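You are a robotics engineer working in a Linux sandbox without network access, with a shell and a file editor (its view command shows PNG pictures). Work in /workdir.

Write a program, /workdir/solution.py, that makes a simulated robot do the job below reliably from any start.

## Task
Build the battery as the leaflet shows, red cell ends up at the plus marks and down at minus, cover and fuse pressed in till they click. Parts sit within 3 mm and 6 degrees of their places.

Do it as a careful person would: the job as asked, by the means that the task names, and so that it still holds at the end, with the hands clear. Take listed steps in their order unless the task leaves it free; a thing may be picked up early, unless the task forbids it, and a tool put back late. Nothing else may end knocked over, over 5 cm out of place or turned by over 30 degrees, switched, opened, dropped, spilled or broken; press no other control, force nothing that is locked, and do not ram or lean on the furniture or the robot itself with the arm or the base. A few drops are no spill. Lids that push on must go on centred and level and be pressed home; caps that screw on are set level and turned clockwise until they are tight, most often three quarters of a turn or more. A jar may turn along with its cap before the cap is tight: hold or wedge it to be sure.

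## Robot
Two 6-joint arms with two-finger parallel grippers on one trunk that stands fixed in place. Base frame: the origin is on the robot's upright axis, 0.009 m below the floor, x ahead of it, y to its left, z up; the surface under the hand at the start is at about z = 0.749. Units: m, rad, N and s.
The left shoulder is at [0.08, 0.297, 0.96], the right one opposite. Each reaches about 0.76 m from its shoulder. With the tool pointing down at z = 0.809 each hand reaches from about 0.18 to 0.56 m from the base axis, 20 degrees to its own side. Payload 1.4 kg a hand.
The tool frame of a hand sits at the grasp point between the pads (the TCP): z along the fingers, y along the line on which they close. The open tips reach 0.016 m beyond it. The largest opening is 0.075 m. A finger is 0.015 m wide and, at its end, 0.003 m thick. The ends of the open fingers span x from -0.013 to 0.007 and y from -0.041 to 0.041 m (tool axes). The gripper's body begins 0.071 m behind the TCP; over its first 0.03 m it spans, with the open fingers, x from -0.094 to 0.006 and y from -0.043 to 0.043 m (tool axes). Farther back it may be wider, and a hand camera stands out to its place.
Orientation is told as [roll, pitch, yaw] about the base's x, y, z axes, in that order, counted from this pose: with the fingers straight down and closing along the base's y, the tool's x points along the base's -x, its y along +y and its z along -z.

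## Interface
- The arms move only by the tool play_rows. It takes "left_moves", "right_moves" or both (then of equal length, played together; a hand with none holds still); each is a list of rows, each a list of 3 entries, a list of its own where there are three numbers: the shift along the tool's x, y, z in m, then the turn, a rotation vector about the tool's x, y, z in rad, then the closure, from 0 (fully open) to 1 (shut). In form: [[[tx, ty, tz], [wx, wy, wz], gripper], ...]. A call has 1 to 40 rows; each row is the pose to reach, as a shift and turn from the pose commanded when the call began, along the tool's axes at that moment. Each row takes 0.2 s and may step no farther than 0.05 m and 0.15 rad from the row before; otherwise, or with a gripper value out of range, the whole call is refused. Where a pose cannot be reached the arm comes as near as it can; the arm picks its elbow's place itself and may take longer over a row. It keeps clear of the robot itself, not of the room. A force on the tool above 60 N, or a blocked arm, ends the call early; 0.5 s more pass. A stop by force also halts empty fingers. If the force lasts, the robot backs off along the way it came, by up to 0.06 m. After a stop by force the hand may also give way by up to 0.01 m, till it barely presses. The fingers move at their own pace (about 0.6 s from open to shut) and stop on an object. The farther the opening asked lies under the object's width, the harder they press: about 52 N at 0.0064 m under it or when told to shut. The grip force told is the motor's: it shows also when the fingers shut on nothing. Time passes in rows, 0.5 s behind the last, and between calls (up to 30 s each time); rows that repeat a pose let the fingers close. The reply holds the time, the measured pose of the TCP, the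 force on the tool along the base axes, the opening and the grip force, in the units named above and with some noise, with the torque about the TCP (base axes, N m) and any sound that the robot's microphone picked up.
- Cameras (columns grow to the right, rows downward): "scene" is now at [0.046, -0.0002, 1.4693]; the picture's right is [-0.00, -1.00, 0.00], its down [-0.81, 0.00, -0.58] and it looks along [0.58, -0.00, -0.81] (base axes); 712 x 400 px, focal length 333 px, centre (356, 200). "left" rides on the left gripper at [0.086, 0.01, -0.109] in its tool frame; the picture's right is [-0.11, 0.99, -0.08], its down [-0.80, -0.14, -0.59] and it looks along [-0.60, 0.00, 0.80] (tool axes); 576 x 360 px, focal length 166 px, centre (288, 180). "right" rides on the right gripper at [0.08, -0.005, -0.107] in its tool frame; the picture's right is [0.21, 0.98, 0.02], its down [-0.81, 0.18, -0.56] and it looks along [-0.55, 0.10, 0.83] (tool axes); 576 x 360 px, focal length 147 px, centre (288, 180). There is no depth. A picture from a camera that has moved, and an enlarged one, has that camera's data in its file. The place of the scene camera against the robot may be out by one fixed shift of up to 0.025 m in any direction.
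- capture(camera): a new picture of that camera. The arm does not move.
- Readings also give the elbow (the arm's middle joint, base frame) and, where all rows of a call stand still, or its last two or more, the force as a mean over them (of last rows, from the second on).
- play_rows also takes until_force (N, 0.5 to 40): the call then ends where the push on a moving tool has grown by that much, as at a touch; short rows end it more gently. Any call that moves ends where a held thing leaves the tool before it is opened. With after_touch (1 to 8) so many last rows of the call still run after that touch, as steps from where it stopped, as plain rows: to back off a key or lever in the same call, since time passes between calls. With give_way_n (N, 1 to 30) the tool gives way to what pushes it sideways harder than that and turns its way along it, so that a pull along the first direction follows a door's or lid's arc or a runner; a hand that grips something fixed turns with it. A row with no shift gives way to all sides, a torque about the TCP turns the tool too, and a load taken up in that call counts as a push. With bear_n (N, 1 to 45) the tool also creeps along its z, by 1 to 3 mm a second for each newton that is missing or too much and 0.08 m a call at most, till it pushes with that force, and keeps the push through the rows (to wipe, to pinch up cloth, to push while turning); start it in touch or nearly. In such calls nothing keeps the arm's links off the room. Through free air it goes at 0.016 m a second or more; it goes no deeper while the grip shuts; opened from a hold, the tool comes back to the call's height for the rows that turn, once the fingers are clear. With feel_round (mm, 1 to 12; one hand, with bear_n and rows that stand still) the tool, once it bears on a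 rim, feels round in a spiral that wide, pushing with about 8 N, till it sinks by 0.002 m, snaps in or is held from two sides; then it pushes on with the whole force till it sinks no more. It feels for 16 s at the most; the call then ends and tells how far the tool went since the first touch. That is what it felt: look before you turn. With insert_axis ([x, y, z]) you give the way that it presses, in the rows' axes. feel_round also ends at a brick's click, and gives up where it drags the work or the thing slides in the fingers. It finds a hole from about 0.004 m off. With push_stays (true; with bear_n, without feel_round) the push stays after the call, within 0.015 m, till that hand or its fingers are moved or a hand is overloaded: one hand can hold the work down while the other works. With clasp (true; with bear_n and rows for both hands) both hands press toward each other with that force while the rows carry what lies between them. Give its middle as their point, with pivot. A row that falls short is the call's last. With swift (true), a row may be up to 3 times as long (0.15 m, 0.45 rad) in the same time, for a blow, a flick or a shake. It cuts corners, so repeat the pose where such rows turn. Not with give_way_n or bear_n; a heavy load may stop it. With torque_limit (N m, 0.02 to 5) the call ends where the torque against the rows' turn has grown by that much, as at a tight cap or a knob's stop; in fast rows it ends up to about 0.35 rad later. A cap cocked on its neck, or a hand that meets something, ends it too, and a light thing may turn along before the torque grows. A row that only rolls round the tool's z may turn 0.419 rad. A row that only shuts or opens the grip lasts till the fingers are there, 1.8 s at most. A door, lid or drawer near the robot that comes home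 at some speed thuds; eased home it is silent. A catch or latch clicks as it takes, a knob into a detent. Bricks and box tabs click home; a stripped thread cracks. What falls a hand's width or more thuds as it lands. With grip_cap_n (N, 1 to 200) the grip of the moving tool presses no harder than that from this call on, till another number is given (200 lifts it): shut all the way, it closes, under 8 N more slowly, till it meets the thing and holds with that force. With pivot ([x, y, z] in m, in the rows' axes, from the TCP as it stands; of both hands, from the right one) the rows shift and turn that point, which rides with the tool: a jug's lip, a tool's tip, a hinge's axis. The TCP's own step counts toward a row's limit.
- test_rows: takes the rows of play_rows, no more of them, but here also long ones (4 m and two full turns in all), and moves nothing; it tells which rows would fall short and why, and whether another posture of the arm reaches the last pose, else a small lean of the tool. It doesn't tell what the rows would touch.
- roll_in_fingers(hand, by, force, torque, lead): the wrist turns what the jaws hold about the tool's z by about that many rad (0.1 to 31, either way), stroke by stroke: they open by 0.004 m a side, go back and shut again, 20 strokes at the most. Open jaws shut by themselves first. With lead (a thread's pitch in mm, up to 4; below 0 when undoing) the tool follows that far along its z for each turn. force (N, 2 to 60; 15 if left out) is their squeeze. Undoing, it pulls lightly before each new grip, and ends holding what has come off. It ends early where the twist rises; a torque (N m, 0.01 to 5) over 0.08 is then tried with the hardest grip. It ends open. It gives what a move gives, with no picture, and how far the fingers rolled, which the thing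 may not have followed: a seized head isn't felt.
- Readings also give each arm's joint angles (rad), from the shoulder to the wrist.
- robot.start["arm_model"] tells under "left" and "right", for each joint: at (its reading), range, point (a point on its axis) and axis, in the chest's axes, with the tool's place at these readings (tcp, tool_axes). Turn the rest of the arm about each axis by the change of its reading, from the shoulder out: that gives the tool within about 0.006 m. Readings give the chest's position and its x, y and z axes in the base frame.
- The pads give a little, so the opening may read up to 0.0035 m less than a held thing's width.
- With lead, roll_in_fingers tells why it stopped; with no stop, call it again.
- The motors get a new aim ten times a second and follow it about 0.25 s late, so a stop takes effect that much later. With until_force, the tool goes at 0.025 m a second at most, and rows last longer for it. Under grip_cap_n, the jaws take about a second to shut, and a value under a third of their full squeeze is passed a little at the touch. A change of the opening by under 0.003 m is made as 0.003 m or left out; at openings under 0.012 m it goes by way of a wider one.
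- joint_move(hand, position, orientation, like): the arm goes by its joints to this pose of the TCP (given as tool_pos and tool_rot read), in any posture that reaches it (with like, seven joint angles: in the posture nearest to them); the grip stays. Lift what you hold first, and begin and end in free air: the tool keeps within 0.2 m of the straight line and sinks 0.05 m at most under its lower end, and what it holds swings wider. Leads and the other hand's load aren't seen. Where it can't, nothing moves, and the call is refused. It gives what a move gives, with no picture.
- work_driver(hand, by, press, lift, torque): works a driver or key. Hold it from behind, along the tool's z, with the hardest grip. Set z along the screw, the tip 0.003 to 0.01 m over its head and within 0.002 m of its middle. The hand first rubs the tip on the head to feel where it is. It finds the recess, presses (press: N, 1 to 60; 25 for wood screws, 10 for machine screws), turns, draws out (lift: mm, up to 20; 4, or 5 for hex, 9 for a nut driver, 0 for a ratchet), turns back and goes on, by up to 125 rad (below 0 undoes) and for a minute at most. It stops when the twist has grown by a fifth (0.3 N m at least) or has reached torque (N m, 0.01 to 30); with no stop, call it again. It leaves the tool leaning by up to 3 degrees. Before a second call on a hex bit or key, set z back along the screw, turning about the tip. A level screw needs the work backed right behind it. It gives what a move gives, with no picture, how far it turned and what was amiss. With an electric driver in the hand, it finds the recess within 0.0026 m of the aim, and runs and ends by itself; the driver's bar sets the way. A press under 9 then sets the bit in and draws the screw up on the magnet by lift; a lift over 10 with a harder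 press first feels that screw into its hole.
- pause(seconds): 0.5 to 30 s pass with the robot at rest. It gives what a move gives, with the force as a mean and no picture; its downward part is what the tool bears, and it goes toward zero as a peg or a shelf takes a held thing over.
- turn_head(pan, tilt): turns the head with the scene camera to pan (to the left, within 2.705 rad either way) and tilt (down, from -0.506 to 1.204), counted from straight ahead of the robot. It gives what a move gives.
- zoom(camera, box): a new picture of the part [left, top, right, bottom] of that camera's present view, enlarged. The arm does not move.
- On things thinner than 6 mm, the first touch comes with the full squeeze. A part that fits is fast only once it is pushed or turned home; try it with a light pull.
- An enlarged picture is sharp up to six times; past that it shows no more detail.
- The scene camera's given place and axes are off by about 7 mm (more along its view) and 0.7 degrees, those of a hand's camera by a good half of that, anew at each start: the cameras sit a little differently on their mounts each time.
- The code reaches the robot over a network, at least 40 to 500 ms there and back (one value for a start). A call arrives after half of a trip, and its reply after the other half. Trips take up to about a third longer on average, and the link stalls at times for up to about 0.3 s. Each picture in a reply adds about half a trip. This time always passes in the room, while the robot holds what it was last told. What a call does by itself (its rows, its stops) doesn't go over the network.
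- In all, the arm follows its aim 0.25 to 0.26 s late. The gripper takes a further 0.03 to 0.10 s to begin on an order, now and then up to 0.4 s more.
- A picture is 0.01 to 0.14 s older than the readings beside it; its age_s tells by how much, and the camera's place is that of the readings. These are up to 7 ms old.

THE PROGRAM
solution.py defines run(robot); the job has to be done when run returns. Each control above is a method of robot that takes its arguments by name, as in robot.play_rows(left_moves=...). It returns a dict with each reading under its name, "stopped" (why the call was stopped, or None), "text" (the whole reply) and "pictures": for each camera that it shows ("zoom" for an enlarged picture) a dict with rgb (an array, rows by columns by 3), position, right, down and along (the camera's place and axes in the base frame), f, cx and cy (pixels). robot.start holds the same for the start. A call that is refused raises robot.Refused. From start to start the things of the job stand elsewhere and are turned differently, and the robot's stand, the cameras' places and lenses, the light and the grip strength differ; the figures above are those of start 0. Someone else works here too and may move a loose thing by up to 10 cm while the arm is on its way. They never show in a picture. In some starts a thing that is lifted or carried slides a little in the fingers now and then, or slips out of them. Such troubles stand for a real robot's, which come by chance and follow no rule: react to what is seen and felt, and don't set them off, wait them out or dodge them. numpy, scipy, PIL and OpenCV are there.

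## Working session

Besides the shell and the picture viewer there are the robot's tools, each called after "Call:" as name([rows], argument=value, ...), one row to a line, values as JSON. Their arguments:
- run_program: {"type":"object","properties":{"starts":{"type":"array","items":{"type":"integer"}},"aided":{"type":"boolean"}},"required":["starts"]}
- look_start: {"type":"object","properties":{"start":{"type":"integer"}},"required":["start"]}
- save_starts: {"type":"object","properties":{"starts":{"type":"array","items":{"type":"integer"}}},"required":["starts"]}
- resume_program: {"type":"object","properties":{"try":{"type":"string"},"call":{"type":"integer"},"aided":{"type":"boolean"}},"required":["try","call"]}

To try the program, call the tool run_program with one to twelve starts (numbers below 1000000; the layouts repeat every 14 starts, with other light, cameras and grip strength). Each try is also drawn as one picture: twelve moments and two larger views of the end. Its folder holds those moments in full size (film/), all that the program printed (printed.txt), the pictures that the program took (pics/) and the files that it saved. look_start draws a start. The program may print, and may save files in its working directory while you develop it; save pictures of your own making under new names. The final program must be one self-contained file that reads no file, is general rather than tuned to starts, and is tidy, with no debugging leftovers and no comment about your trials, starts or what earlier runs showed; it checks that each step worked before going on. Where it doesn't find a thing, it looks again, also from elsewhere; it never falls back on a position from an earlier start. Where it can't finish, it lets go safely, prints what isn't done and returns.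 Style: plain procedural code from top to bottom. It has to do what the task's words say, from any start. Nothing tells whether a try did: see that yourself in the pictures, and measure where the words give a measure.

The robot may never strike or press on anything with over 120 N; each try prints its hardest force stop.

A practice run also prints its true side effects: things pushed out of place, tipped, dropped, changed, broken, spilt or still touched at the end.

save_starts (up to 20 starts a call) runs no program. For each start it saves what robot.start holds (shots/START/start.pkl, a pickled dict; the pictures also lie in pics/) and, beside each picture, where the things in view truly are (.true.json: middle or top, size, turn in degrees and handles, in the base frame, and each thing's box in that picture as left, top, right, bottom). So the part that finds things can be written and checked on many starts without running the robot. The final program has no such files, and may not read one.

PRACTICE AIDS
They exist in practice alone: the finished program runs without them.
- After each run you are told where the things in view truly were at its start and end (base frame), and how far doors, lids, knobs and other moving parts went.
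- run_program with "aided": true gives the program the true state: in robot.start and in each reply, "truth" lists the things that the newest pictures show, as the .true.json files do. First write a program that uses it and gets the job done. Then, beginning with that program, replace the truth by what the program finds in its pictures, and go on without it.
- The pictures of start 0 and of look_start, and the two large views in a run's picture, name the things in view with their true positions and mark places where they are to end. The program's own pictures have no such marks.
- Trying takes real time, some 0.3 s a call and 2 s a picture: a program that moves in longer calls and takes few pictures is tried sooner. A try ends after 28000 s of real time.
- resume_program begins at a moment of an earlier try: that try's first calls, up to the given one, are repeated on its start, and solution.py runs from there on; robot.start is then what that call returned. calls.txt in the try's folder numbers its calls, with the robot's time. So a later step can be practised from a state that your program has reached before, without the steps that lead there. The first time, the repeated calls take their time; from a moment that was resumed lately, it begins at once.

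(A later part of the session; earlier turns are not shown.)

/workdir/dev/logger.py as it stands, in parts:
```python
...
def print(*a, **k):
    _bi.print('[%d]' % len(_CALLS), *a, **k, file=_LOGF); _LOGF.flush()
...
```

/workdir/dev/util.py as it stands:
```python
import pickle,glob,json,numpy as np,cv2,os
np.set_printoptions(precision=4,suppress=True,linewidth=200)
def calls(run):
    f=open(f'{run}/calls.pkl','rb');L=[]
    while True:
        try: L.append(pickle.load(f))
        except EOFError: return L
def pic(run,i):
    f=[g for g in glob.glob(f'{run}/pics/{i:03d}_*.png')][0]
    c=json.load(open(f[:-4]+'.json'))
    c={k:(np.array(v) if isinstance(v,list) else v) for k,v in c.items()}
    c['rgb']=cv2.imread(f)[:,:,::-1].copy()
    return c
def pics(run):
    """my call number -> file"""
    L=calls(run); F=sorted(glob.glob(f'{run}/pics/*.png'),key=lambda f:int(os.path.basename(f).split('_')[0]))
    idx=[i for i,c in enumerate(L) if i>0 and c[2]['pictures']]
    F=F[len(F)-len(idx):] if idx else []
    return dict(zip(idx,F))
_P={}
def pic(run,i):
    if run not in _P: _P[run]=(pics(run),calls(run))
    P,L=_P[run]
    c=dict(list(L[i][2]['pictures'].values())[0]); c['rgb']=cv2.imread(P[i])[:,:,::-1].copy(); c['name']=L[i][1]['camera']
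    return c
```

View /workdir/a.png

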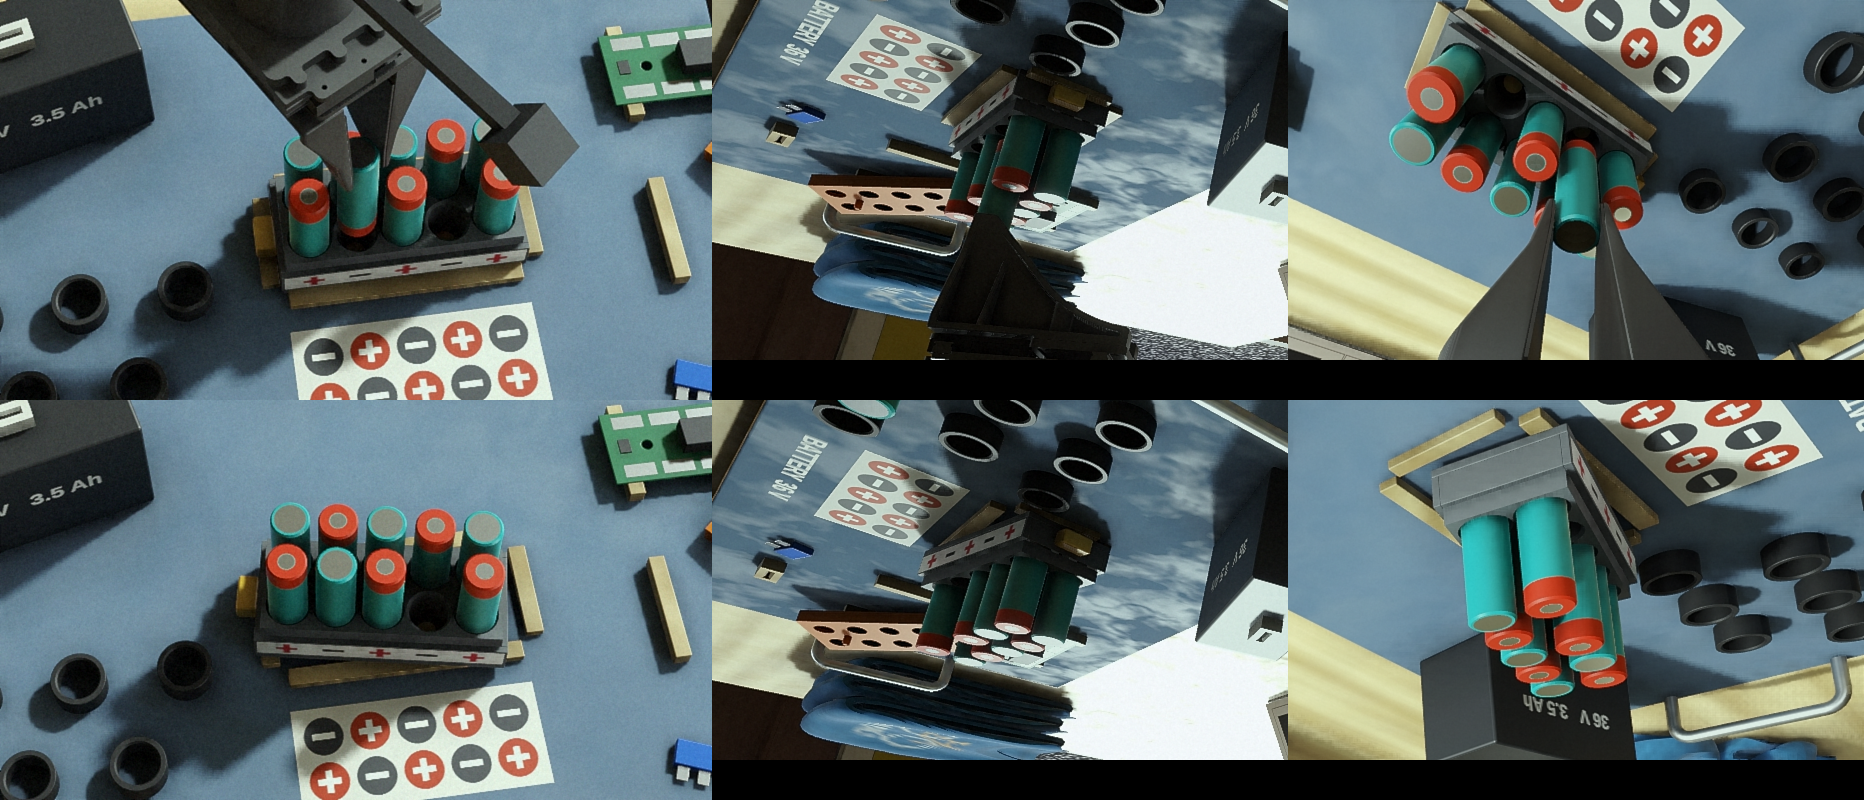

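```bash
cd /workdir && cat src/7_plan.py; sed -n 1,174p src/5_shapes.py
```

```text
# ---------------------------------------------------------------- planning

MAP_CORNER, MAP_SIZE = np.array([0.0, -0.75]), (900, 1500)
CLEARANCES = ((1, np.inf), (2, 8.0), (4, 2.5), (7, 0.8), (12, 0.2))    # what it costs to come nearer than so many mm
TRUNK = [corners((-0.1, -0.6, 0.0), (0.165, 0.6, 0.88)), corners((-0.1, -0.4, 0.0), (0.135, 0.4, 0.99))]
SPARE_SPOTS = [(75, 185), (75, 130), (88, 60), (88, 0), (88, -60), (-90, -115), (-60, -110), (-95, -240),
               (-100, -92), (-103, -30), (-120, 60)]


def map_cells(points):
    return np.clip(np.round((points[:, :2] - MAP_CORNER) * 1000).astype(np.int32), 0, np.subtract(MAP_SIZE, 1))


def height_maps(parts):
    """The heights of all that is in the way, on a millimetre grid, widened by each of the clearances."""
    heights = np.full(MAP_SIZE, KIT["board"][0][2] - KIT["scale"] * BOARD_THICKNESS, np.float32)
    leaflet = at(KIT["home"], block(230, 0, 70, 200, 0, 300))
    for solid in sorted(fixtures() + solids_of(parts) + [leaflet] + TRUNK, key=lambda solid: solid[:, 2].max()):
        cv2.fillConvexPoly(heights, cv2.convexHull(map_cells(solid)[:, ::-1].astype(np.int32)), solid[:, 2].max())
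    return [cv2.dilate(heights, cv2.getStructuringElement(cv2.MORPH_ELLIPSE, (2 * r + 1,) * 2)) for r, _ in CLEARANCES]


def crowding(maps, pose, cloud):
    """What it costs to have these points, given in the frame of the pose, so near to other things."""
    points = pose[0] + cloud @ pose[1].T
    (i, j), z, worst = map_cells(points).T, points[:, 2] + 0.001, 0.0
    for heights, (_, cost) in zip(maps[::-1], CLEARANCES[::-1]):
        under = heights[i, j] > z
        if not under.any():
            break
        i, j, z, worst = i[under], j[under], z[under], cost
    return worst


def skin(solid, step):
    """Points all over a convex solid."""
    points = [solid]
    for a, b, c in solid[ConvexHull(solid).simplices]:
        n = 1 + int(max(norm(b - a), norm(c - a), norm(c - b)) / step)
        i, j = np.triu_indices(n + 1)
        points.append(a + np.outer(i / n, b - a) + np.outer(1 - j / n, c - a))
    points = np.vstack(points)
    return points[np.unique(np.round(points / step), axis=0, return_index=True)[1]]


@functools.lru_cache(maxsize=None)
def gripper_cloud(hand, opening):
    """Points on the gripper, in the tool's frame, at an opening in whole millimetres."""
    solids = gripper_solids(hand, opening / 1000)
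    return np.vstack([skin(s, 0.002) for s in solids[:2]] + [skin(s, 0.007) for s in solids[2:4]]
                     + [skin(s + 0.003 * np.sign(s - s.mean(0)), 0.011) for s in solids[4:]])


def part_cloud(kind):
    return np.vstack([skin(solid, 5.0) for solid in SOLIDS[kind]]) * KIT["scale"]


def backed(pose, distance=0.012):
    """The tool drawn back along its fingers."""
    return shifted(pose, -distance * pose[1][:, 2])


def grasp(point, axes, pad, width, cost=0.0, spare=14, aside=0.0):
    """A grasp in the part's frame, with the given point of the pads (tool frame, m) at the part's point (mm)."""
    width, pose = width * KIT["scale"], (np.multiply(point, KIT["scale"]) - axes @ pad, axes)
    return {"pose": pose, "approach": shifted(backed(pose), aside), "width": width, "cost": cost,
            "opening": round(min(1000 * width + spare, 1000 * FULL_OPENING))}


def mid_pad(depth):
    """The middle of the pads, so many millimetres from their ends."""
    return TIP + np.array([0, 0, -depth]) / 1000


def pad_corner(axes, way):
    """The end of the pads that reaches farthest that way."""
    return TIP + np.array([6.2 * np.clip(6 * axes[:, 0] @ way, -1, 1), 0, 0]) / 1000


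def leaning(bearing, degrees):
    return [tool_axes(bearing, np.radians(lean)) for lean in degrees]


def grasps_from_behind(width, depth, places, leans):
    return [grasp(UPSIDE_DOWN @ [0, v, -depth], UPSIDE_DOWN @ R, pad_corner(R, -UP), width, 3, 18)
            for v in places for R in leaning(np.pi / 2, leans)]


def grasps_of(kind):
    upright, across = (-20, -10, 0, 10, 20, 30, 40), np.pi / 2
    if kind == "cell":
        return ([grasp(end @ [0, 0, 32.5 - down], end @ R, mid_pad(depth), 18, cost)
                 for end in (FLAT, UPSIDE_DOWN) for down, depth, cost in ((7, 5.5, 0.6), (12, 9, 0.0))
                 for R in leaning(0, (-50, -44, -15, 0, 10, 20, 30, 40, 52, 58))]
                + [grasp((0, 0, 0), R, mid_pad(6), 18) for R in leaning(0, (-120, -90, -60, 60, 90, 120))]
                + [grasp(end @ [0, 0, z], end @ R, mid_pad(4), 18, 6, 8) for end in (FLAT, UPSIDE_DOWN) for z in (-26, -13, 0, 13, 26)
                   for R in leaning(0, (72, 90, 108, 128))]
                + [grasp((0, 0, 0), ON_END @ DOWN, mid_pad(depth), 64.4, 10 - depth, 10) for depth in (2, -4)])
    if kind == "spacer":
        return ([grasp((0, v, 7), R, mid_pad(4.5), 47, abs(v) / 30) for v in (0, -22, 22, -42, 42) for R in leaning(across, upright)]
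                + [grasp((0, v, 8), R, mid_pad(2.5), 47, 3, 12) for v in (-15, 15) for R in leaning(across, (0, 10))]
                + grasps_from_behind(47, 7.5, (-35, -10, 15), (0, 25, 50, 53)))
    if kind == "contact board":
        return ([grasp(4 * R[:, 2] * [1, 1, 0] + [0, 0, 2.6], R, pad_corner(R, -UP), width)
                 for bearing, width in ((0, 32), (across, 16)) for R in leaning(bearing, upright)]
                + grasps_from_behind(42, 6.5, (-35, -10, 15), (0, 25, 50, 53)))
    if kind == "cover":
        return ([grasp((0, 0, COVER_TOP - 14), R, mid_pad(9), 53, 0, 16) for R in leaning(across, upright)]
                + [grasp((0, v, COVER_TOP - 14), R, mid_pad(9), 53, 3, 16) for v in (-44, 44) for R in leaning(across, (-45, 0, 25, 50))]
                + [grasp(4 * R[:, 2] * [1, 1, 0] + [0, 0, COVER_TOP + 1.0], R, pad_corner(R, -UP), 26.2, 1.5, aside=0.011 * (1 + R[2, 2]) * UP)
                   for R in leaning(0, (-41, -36, 0, 15, 30, 45, 52, 58, 70, 80, 89))]
                + [grasp((-21, 0, COVER_TOP / 2), ON_SIDE.T @ R, mid_pad(7), COVER_TOP, 4, 10)
                   for bearing in (-across, across) for R in leaning(bearing, upright)]
                + grasps_from_behind(53, 24, (-38, 0), (-40, 0, 25, 50)))
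    flat = (56, 60, 75, 90, 105, 120, 130, 138, -42, -50, -60, -75, -90, -105, -120, -124)
    return ([grasp((2.4 * np.sign(R[0, 2]), 0, np.interp(R[2, 2], (-0.5, 0, 0.75), (17.3, 13, 9.6))), R,
                   pad_corner(R, (np.sign(R[0, 2]), 0, 0)), 18.8, 0, 12) for R in leaning(0, flat)]
            + [grasp((2.4, 0, 9.45), ON_SIDE.T @ R, pad_corner(R, -UP), 18.9, 3, 12)
               for bearing in (-across, across) for R in leaning(bearing, (-10, 0, 10))]
            + [grasp((0, 0, 14), R, mid_pad(4), 18.8, 0, 12) for R in leaning(0, (-15, 0, 15, 30, 160, 180, 200))]
            + [grasp((0, 0, 6), R, pad_corner(R, UP), 15.1, 2, 12) for R in leaning(0, (146, 160, 180, 200, 215, 228, 234))]
            + [grasp((0, 0, 14), R, mid_pad(3), 4.6, 6) for R in leaning(across, (-142, -40, 0, 55, 128))])


def twins(kind, pose):
    """The poses in which the part looks the same as in this one."""
    n = 24 if kind == "cell" else 2
    return [(pose[0], pose[1] @ rz(2 * np.pi * k / n)) for k in range(n)]


def pose_cost(maps, hand, pose, opening, rise=0.025):
    """How awkward it is to bring the tool to this pose; infinite where it can't be done."""
    if pose[1][2, 2] > -0.45:
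        return np.inf
    q = motor_angles(hand, pose)
    margin = joint_margin(q)
    if margin > 0.02:
        margin = min(margin, joint_margin(motor_angles(hand, shifted(pose, rise * UP))))
    if margin <= 0.02:
        return np.inf
    cloud = gripper_cloud(hand, opening)
    cost = crowding(maps, pose, cloud)
    if cost < np.inf:
        cost = max(cost, crowding(maps, backed(pose), cloud))
    return cost + 0.05 / margin + 3 * (1 + pose[1][2, 2]) + 0.3 * (q[4] ** 2 + q[5] ** 2)


def stand(maps, kind, pose, drops, rise=0.025):
    """For each hand and grasp, the best way to hold the part in this pose: (cost, twin, height of letting go)."""
    table = {}
    for hand, (k, hold) in itertools.product(SIDE, enumerate(grasps_of(kind))):
        ways = []
        for twin in twins(kind, pose):
            tool = compose(twin, hold["pose"])
            if abs(tool[1][2, 1]) < 0.4 and tool[1][2, 2] < -0.45 and joint_margin(inverse(hand, tool)) > -0.1:
                ways += [(pose_cost(maps, hand, shifted(tool, drop * UP), hold["opening"], rise - drop) + price, twin, drop)
                         for drop, price in drops]
        best = min(ways, key=lambda way: way[0], default=(np.inf,))
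        if best[0] < np.inf:
            table[hand, k] = (best[0] + hold["cost"] / 2 + 0.5 * KIT["failed"].count((kind, hand, k)) ** 2, *best[1:])
    return table


def spare_poses(maps, part):
    """Free places on the board, in sight of the head, where the part can be put down to be taken afresh."""
    kind, cloud, poses = part["kind"], part_cloud(part["kind"]), []
    middle = SOLIDS[kind][0].mean(0)
    faces = {"cell": [FLAT, UPSIDE_DOWN, ON_SIDE], "cover": [FLAT, ON_SIDE], "fuse": [ON_SIDE, UPSIDE_DOWN]}.get(kind, [FLAT])
    if flipped(part):
        faces += [UPSIDE_DOWN] if kind in ON_RAILS else [UPSIDE_DOWN, ON_END]
    unseen = hidden(KIT["camera"][0], at(KIT["board"], [(u - 20, v, 0) for u, v in SPARE_SPOTS]), solids_of(others(part)))
    for (u, v), face in itertools.product(np.array(SPARE_SPOTS)[~unseen], faces):
        for angle in np.radians(np.arange(0, 360 if abs(face[2, 2]) < 0.5 else 30 if kind == "cell" else 180, 45 if kind == "cell" else 30)):
            R = KIT["board"][1] @ rz(angle) @ face
            pose = at((at(KIT["board"], (u, v, resting_height(kind, face))), R), -middle), R
            if crowding(maps, pose, cloud) < 0.5:
                poses.append(pose)
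    return poses


def toppling(maps, kind, poses):
    """The table of ways to stand a flat part on its end so that, when let go, it tips into one of these poses."""
    table = {}
    for pose, end in itertools.product(poses, (-1, 1)):
        hinge, R = np.array([0, -end * SOLIDS[kind][0][:, 1].max(), 0]), rx(1.2 * end)
        for key, way in stand(maps, kind, (at(pose, hinge - R @ hinge), pose[1] @ R), [(0, 0)]).items():
            table[key] = min(way, table.get(key, way), key=lambda way: way[0])
    return table


def best_link(a, b):
    """The cheapest hand and grasp that serve in both tables: (cost, key)."""
    return min(((a[key][0] + b[key][0], key) for key in a if key in b), default=(np.inf, None))


def plan_move(part, goal, regrasp):
    """The first pick and place on the cheapest way to the goal's table, or, with no goal, to a free place."""
    kind, maps = part["kind"], height_maps(others(part))
    spare, turn_over = spare_poses(maps, part) if regrasp else [], goal is not None and kind in ON_RAILS and flipped(part)
    if turn_over:
        goal = toppling(maps, kind, [pose for pose in spare if pose[1][2, 2] > 0])
    drops = [(0, 0), (0.007, 3)] if kind == "fuse" else [(0, 0)]
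    tables = [stand(maps, kind, part["pose"], [(0, 0)]), goal or {}] + [stand(maps, kind, pose, drops) for pose in spare]
    best, open_ends = {0: (0.0, None, None)}, [0]
    while open_ends:
        i = min(open_ends, key=lambda n: best[n][0])
        open_ends.remove(i)
        if i == 1 or (i and goal is None):
            cost, j, (hand, k) = best[i]
            return {"cost": cost, "part": part, "hand": hand, "number": k, "grasp": grasps_of(kind)[k], "from": tables[0][hand, k][1],
                    "to": tables[j][hand, k][1], "drop": tables[j][hand, k][2], "last": j == 1 and not turn_over}
        picks = {key: way for key, way in tables[i].items() if not way[2]}
        for j in range(1, len(tables)):
            cost, key = best_link(picks, tables[j])
            if best[i][0] + cost + 2 < best.get(j, (np.inf,))[0]:
                best[j] = (best[i][0] + cost + 2, *(best[i][1:] if i else (j, key)))
                open_ends += [j] * (j not in open_ends)
    return None


# ---------------------------------------------------------------- shapes

# A part's y runs along the battery and its z points up as it is built in; a cell's z points to its red end.

def prism(x, y, radius, low, high):
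    return np.vstack([circle(x, y, z, radius, 12)[:, :3] for z in (low, high)])


def block(x, y, dx, dy, low, high):
    return corners((x - dx, y - dy, low), (x + dx, y + dy, high))


BOARD_THICKNESS, HANDLE_V, HANDLE_TOP = 12.0, 289.0, 36.0
COVER_TOP, SOCKET_TOP = 69.5, 77.5
BOARD = block(0, 0, 140, 300, -BOARD_THICKNESS, 0)
FIXTURES = ([block(0, 0, 23.5, 56.5, 0, BASE_TOP), block(0, 0, 26.5, 59.5, 0, 17.5), block(0, 0, 33, 66, 0, 6),
             block(0, 64, 8, 5, 0, 14), block(-100, -180, 6, 13, 0, 8), BOARD]
            + [block(0, v, 58, 5, HANDLE_TOP - 8, HANDLE_TOP) for v in (-HANDLE_V, HANDLE_V)]
            + [block(u, v, 25, 4, 0, 8) for u in (-20, 70) for v in (-146, -234)]
            + [prism(u, v + 50 * k, 13, 0, 13.5) for u, v, n in ((-110, 105, 4), (-65, 130, 3), (-20, 105, 3)) for k in range(n)])
SOLIDS = {"cell": [prism(0, 0, 9, -32.2, 32.2)],
          "spacer": [block(0, 0, 23.5, 56.5, 0, 10.5), prism(0, 33, 2, 10.5, 17.5), prism(0, -33, 2, 10.5, 17.5)],
          "contact board": [block(0, 0, 21, 54, 0, 1.6), block(0, 0, 8, 16, 1.6, 10.6)],
          "cover": [block(0, 0, 26.5, 59.5, 0, COVER_TOP), block(0, 0, 6.15, 13.1, COVER_TOP, SOCKET_TOP)],
          "fuse": [block(0, 0, 2.3, 9.4, 7, 18.9), block(0, 4.8, 0.45, 2.6, 0, 7), block(0, -4.8, 0.45, 2.6, 0, 7)]}
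# For each kind: the height of its origin when built in, and how much higher it begins to engage,
# clears all that is built before it, and is in far enough to be let go.
SEATS = {"cell": (36.6, 21.9, 65.0, 17.0), "spacer": (61.5, 8.0, 8.0, 3.5), "contact board": (72.0, 7.0, 7.0, 3.5),
         "cover": (18.0, 54.0, 66.0, 5.0), "fuse": (88.5, 7.0, 9.0, 5.5)}
# Let go upright in the mouth of its socket, the fuse would topple. So it goes in leaning, one blade first.
FUSE_LEANING = np.array([0.2, 3.3, 0]), rx(0.3)
TEAL, ORANGE, GREEN, BLUE = np.array([[-0.7, 0.7, 0], [0.8, -0.4, -0.4], [-0.5, 1, -0.5], [-0.4, -0.4, 0.8]])
ANY = np.zeros(3)


def outward(outline, eye, middle):
    """Turns the outline's directions so that, seen from the eye, the middle is on its inside."""
    sign = np.sign((np.cross(outline[:, 3:6], eye - outline[:, :3]) * (outline[:, :3] - middle)).sum(1))
    return np.c_[outline[:, :3], outline[:, 3:6] * sign[:, None], outline[:, 6:]]


def block_outline(solid, eye, step, change, creases=0, bevel=0.0):
    """The block's silhouette, and its inner edges with so many steps from point to point."""
    ends, lines = (solid.min(0) + bevel, solid.max(0) - bevel), []
    facing = eye < ends[0], eye > ends[1]
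    for axis, i, j in itertools.product(range(3), (0, 1), (0, 1)):
        a, b = (axis + 1) % 3, (axis + 2) % 3
        points, out = np.array(ends), np.zeros(3)
        points[:, a], points[:, b], out[a], out[b] = ends[i][a], ends[j][b], 2 * i - 1, 2 * j - 1
        across = np.cross(np.eye(3)[axis], eye - points[0])
        if facing[i][a] != facing[j][b]:
            lines.append(line(*(points + bevel * unit(across * (across @ out))), step, change))
        elif creases and facing[i][a]:
            lines.append(line(*(points + bevel * unit(out)), creases * step))
    return outward(np.vstack(lines), eye, solid.mean(0))


def cell_outline(eye):
    near_end, edge = np.sign(eye[2]), np.arccos(9 / max(norm(eye[:2]), 10))
    lines = []
    for side in (-1, 1):
        x, y, _ = rz(heading(eye) + side * edge) @ [9, 0, 0]
        lines += [line((x, y, -31), (x, y, 24), 3, -GREEN), line((x, y, 25), (x, y, 31.5), 3, TEAL)]
        rim = circle(0, 0, 32.25 * side, 8.75, 24, TEAL if side > 0 else -GREEN)
        toward = rim[:, :2] @ eye[:2] > 0
        lines.append(rim[~toward if side == near_end and abs(eye[2]) > 32.5 else toward])
    band = circle(0, 0, 24.5, 9, 24, -TEAL)
    disc = circle(0, 0, 32.5 * near_end, 4.0 if near_end > 0 else 7.2, 16, -TEAL * near_end)
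    return np.vstack([outward(np.vstack(lines), eye, np.zeros(3)), outward(disc, eye, (0, 0, 32.5 * near_end)),
                      outward(band[band[:, :2] @ unit(eye[:2]) > 2], eye, (0, 0, -1000))])


def part_outline(part, eye):
    """The edges that the part shows to an eye at this place in its own frame."""
    kind, solids = part["kind"], SOLIDS[part["kind"]]
    if kind == "cell":
        return cell_outline(eye)
    if kind == "spacer":
        hole = (10.5, 6.15, 10, (1, 0, -0.5)) if eye[2] > 5 else (0, 9.6, 10, (-1, 0, 0.5))
        return np.vstack([block_outline(solids[0], eye, 4, -ORANGE)] + [circle(u, v, *hole) for u, v in POCKETS])
    if kind == "contact board":
        return np.vstack([block_outline(solids[0], eye, 3, -GREEN), block_outline(solids[1], eye, 3, (0, 1, 0))]
                         + [rectangle(u, v, 1.7, 3.8, 8.2, 5, GREEN) for u in (-14.6, 14.6) for v in range(-40, 41, 20)])
    if kind == "cover":
        outline = np.vstack([block_outline(solids[0], eye, 4, ANY, 1.5, 1.5), block_outline(solids[1], eye, 2, ANY, 1),
                             rectangle(0, 0, SOCKET_TOP, 2.0, 9.0, 2, BRIGHTER)])
        on_ledge = np.abs(within(KIT["board"], at(part["pose"], outline[:, :3])) - SEATS[kind][0] * UP) < (30, 63, 4)
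        return outline[~on_ledge.all(1)]
    metal = (-1, 0, 0.5) if 0 < within(KIT["board"], part["pose"][0])[2] < 5 else ANY
    return np.vstack([block_outline(solids[0], eye, 1.5, -BLUE)] + [block_outline(s, eye, 1.5, metal) for s in solids[1:]])


def solids_of(parts):
    return [at(part["pose"], solid) for part in parts for solid in SOLIDS[part["kind"]]]


def fixtures(sunk=0.0):
    return [at(KIT["board"], solid - sunk * UP) for solid in FIXTURES]


def others(part):
    return [other for other in KIT["loose"] + KIT["built"] if other is not part]


def built(kind):
    return [part for part in KIT["built"] if part["kind"] == kind]


def finger(side, opening, sections):
    return np.array([(x, side * (opening / 2 + y), z) for z, low, high, thick in sections for x in (low, high) for y in (0, thick)])


def gripper_solids(hand, opening):
    """The fingers, the body and the camera, in the tool's frame."""
    sections = [(TIP[2], -0.0065, 0.006, 0.003), (-0.012, -0.034, 0.007, 0.008), (-0.055, -0.095, 0.008, 0.024), (-0.075, -0.095, 0.008, 0.026)]
    camera, axes = ARM[hand]["mount"]
    return ([finger(side, opening, piece) for piece in (sections[:2], sections[1:]) for side in (-1, 1)]
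            + [corners((-0.095, -0.046, -0.18), (0.008, 0.046, -0.064)), camera + corners((-0.013, -0.013, -0.025), (0.013, 0.013, 0)) @ axes.T])


def hand_solids(hand, pose):
    return [pose[0] + solid @ pose[1].T for solid in gripper_solids(hand, ARM[hand]["width"])]


def arm_solids(hand, camera):
    """What of this arm can stand in the way of that camera."""
    q, solids = ARM[hand]["q"], hand_solids(hand, true_pose(hand))
    if camera == hand:
        return solids[:-1]
    joint = shoulder(hand)
    for length, angle in ((UPPER_ARM, q[1]), (FOREARM, q[1] + q[2] - CRANK), (WRIST, q[1:4].sum())):
        axes = rz(q[0]) @ ry(angle)
        solids.append(joint + corners((-0.045, -0.045, -0.04), (0.045, 0.045, length + 0.04)) @ axes.T)
        joint = joint + length * axes[:, 2]
    return solids


def hidden(eye, points, solids, behind=False):
    """Which points have one of the convex solids between them and the eye, or also behind them."""
    rays = eye - points
    rays /= np.linalg.norm(rays, axis=1, keepdims=True)
    out = np.zeros(len(points), bool)
    for solid in solids:
        if np.linalg.norm(np.cross(solid.mean(0) - points, rays), axis=1).min() > norm(np.ptp(solid, axis=0)) * 0.7:
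            continue
        hull = ConvexHull(solid)
        planes, bevel = hull.equations, max(2e-4, 0.008 * np.cbrt(hull.volume))
        rate = rays @ planes[:, :3].T + 1e-12
        t = -(points @ planes[:, :3].T + planes[:, 3] + bevel) / rate
        enter, leave = np.where(rate < 0, t, -1).max(1), np.where(rate > 0, t, 9).min(1)
        out |= (leave > enter) & (behind | (leave > 0)) & (enter < np.linalg.norm(eye - points, axis=1))
    return out


def middle_of(part):
    return at(part["pose"], SOLIDS[part["kind"]][0].mean(0))


def on_board(points, margin=0):
    return np.all(np.abs(within(KIT["board"], points)[..., :2]) < (140 + margin, 300 + margin), axis=-1)


def over_battery(points, margin=0):
    return np.all(np.abs(within(KIT["board"], points)[..., :2]) < (26 + margin, 59 + margin), axis=-1)


def floor_height(points, in_pocket=False):
    """The height of the battery, the board or the table under these points."""
    battery = BASE_TOP - in_pocket * SEATS["cell"][1]
    for part in KIT["built"][len(POCKETS) - 1:]:
        battery = SEATS[part["kind"]][0] + SOLIDS[part["kind"]][0][:, 2].max()
    return KIT["board"][0][2] + KIT["scale"] * (battery * over_battery(points) - BOARD_THICKNESS * ~on_board(points))
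```

```bash
cd /workdir && cat dev/t_open.py; python3 dev/t_open.py 2>&1 | tail -30; python3 - <<'E'
import glob,re,numpy as np
Z=[];rows=[]
for f in sorted(glob.glob('runs/04[158]_*/log.txt')+glob.glob('runs/051_*/log.txt')):
    plan=None
    for l in open(f):
        if 'PLAN' in l: plan=l.split()
        if 'gripped' in l and plan[2]=='cell' and 'not' not in l:
            v=np.array(re.findall(r'\[([^\]]*)\]',l)[-1].split(),float); Z.append(v)
        if 'PLAN cell' in l and plan[5]=='True': rows.append((plan[6],int(plan[7])))
Z=np.array(Z);print(Z.mean(0),Z.std(0),np.percentile(Z[:,2],[1,5,50,95,99]))
from collections import Counter
print(sorted(Counter(rows).items()))
E
```

```text
import sys,glob; sys.path.insert(0,'/workdir/dev')
from util import *
import numpy as np
n=0
for d in sorted(glob.glob('/workdir/runs/0[34][0-9]_start*')):
    try: C=calls(d)
    except Exception as e: continue
    for i,c in enumerate(C):
        if c[0]!='play_rows': continue
        for h in ('left','right'):
            m=c[1].get(h+'_moves')
            if m and len(m)==3 and np.abs(np.array([r[0] for r in m])).max()<1e-6:
                prev=[x[2] for x in C[:i] if h+'_width' in x[2]][-1] if i else None
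                want=(1-m[0][2])*.075
                if prev and want>prev[h+'_width']+.003:
                    n+=1
                    if c[2][h+'_width']<want-.001: print(d[-12:],i,h,round(want,4),prev[h+'_width'],c[2][h+'_width'],round(c[2]['clock']-prev['clock'],1))
print(n)
036_start126 434 right 0.033 0.0175 0.0291 1.4
045_start164 416 right 0.032 0.0173 0.0286 2.6
047_start164 3 right 0.032 0.0286 0.0286 1.2
1223
[-0.06108696  0.14934783 -0.33065217] [1.07753085 0.85961291 1.32201905] [-2.582 -2.    -0.6    2.305  3.441]
[(('0', 12), 2), (('0', 13), 25), (('0', 14), 69), (('0', 16), 1), (('0', 33), 29), (('0', 34), 75), (('0', 35), 23), (('0', 43), 4), (('0.006', 4), 3), (('0.006', 5), 6), (('0.006', 15), 2), (('0.006', 33), 3), (('0.006', 34), 5), (('0.013', 3), 16), (('0.013', 4), 83), (('0.013', 5), 15), (('0.013', 14), 1), (('0.013', 23), 11), (('0.013', 24), 79)]
```

```bash
cd /workdir && python3 - <<'E'
import glob,re,numpy as np
Z=[];G=[]
for f in sorted(glob.glob('runs/04[158]_*/log.txt')+glob.glob('runs/051_*/log.txt')):
    plan=None
    for l in open(f):
        if 'PLAN' in l: plan=l.split(); low=[]
        if 'lowered' in l: low.append((int(l.split()[2]),float(re.findall(r'\[([^\]]*)\]',l)[-1].split()[2])))
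        if 'let go' in l and plan[2]=='cell' and plan[6]=='0.013':
            Z.append(low[-1][1] if low else 0)
            if len(low)!=1 or low[-1][1]>-11.5: print(f[5:17],l.split()[0],low)
        if 'fit cell' in l and 'grip change' in l: G.append(np.array(re.findall(r'grip change \[([^\]]*)\]',l)[0].split(),float))
print(np.percentile(Z,[1,5,25,50,75,95,99]))
G=np.array(G);print(len(G),np.percentile(G[:,2],[0,1,5,25,50,75,95,99,100]))
E
```

```text
041_start141 [317] [(2, -10.1)]
041_start142 [308] [(2, -16.5), (1, -13.8)]
041_start142 [338] [(2, -9.7)]
041_start142 [405] [(2, -18.8), (1, -15.6)]
041_start143 [316] [(2, -11.2)]
041_start143 [378] [(2, -17.4), (1, -13.2)]
041_start143 [408] [(2, -11.1)]
041_start144 [425] [(2, -10.1)]
041_start146 [327] []
041_start146 [421] [(2, -22.8), (1, -23.0), (0, -21.4), (2, -14.4)]
041_start148 [342] []
041_start148 [373] [(2, -11.3)]
041_start148 [404] [(2, -11.2)]
041_start149 [373] [(2, -10.4)]
045_start155 [331] [(2, -22.2), (1, -21.1), (0, -20.5), (2, -11.8)]
045_start155 [425] [(2, -16.1), (1, -15.8)]
045_start157 [307] [(2, -9.7)]
045_start158 [346] [(2, -23.0), (1, -23.1), (0, -20.6), (2, -12.0)]
045_start158 [410] [(2, -21.6), (1, -21.5), (0, -20.9), (2, -11.7)]
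045_start158 [442] [(2, -22.2), (1, -17.9), (1, -8.9)]
045_start158 [477] [(2, -11.0)]
045_start158 [513] [(2, -9.7)]
045_start159 [338] [(2, -11.1)]
045_start161 [285] [(2, -9.8)]
045_start162 [324] [(2, -19.5), (1, -19.3), (0, -14.0)]
045_start162 [385] [(2, -16.6), (2, -13.0)]
045_start162 [418] []
045_start163 [322] [(2, -21.8), (1, -21.3), (0, -12.7)]
045_start163 [384] []
045_start165 [288] []
045_start165 [320] [(2, -10.8)]
045_start166 [287] [(2, -11.1)]
045_start166 [339] [(2, -5.7)]
045_start167 [534] [(2, -23.3), (1, -23.5), (0, -22.7), (2, -11.9)]
048_start168 [344] [(2, -11.0)]
048_start168 [412] [(2, -10.9)]
048_start168 [461] [(2, -21.7), (1, -21.1), (0, -18.7), (2, -12.6)]
048_start169 [306] [(2, -21.4), (1, -20.7), (0, -18.3), (2, -12.2)]
048_start171 [300] [(2, -17.2), (1, -15.7)]
048_start171 [335] [(2, -10.2)]
048_start172 [351] [(2, -10.5)]
048_start172 [452] [(2, -23.6), (1, -23.8), (0, -22.8), (2, -11.8)]
048_start174 [305] [(2, -16.4), (2, -13.9)]
048_start175 [280] [(2, -9.3)]
048_start175 [347] [(2, -16.0), (2, -12.7)]
048_start176 [355] [(2, -22.1), (1, -22.8), (0, -22.5), (2, -13.8)]
048_start176 [385] [(2, -10.4)]
048_start177 [286] [(2, -11.1)]
048_start177 [315] [(2, -11.0)]
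048_start177 [383] []
048_start178 [338] [(2, -23.7), (1, -23.6), (0, -23.1), (2, -14.9)]
048_start178 [439] [(2, -23.3), (1, -24.6), (0, -24.1), (2, -14.9)]
048_start179 [431] [(2, -21.6), (1, -21.7), (0, -20.2), (2, -14.0)]
051_start184 [325] [(2, -10.9)]
051_start184 [422] [(2, -16.6), (2, -12.0)]
051_start185 [317] [(2, -9.0)]
051_start185 [396] []
051_start186 [373] [(2, -11.1)]
051_start187 [317] [(2, -10.8)]
051_start188 [331] [(2, -11.0)]
051_start189 [307] [(2, -20.9), (1, -21.9), (0, -21.2), (2, -12.3)]
051_start189 [400] [(2, -11.4)]
051_start191 [281] [(2, -10.9)]
051_start191 [310] []
051_start191 [394] [(2, -22.5), (1, -23.2), (0, -22.9), (2, -12.0)]
[-15.7 -15.  -13.9 -12.8 -11.8  -9.    0. ]
991 [-3.1  -1.82 -1.2  -0.3   0.1   0.6   1.7   3.2  11.6 ]
```

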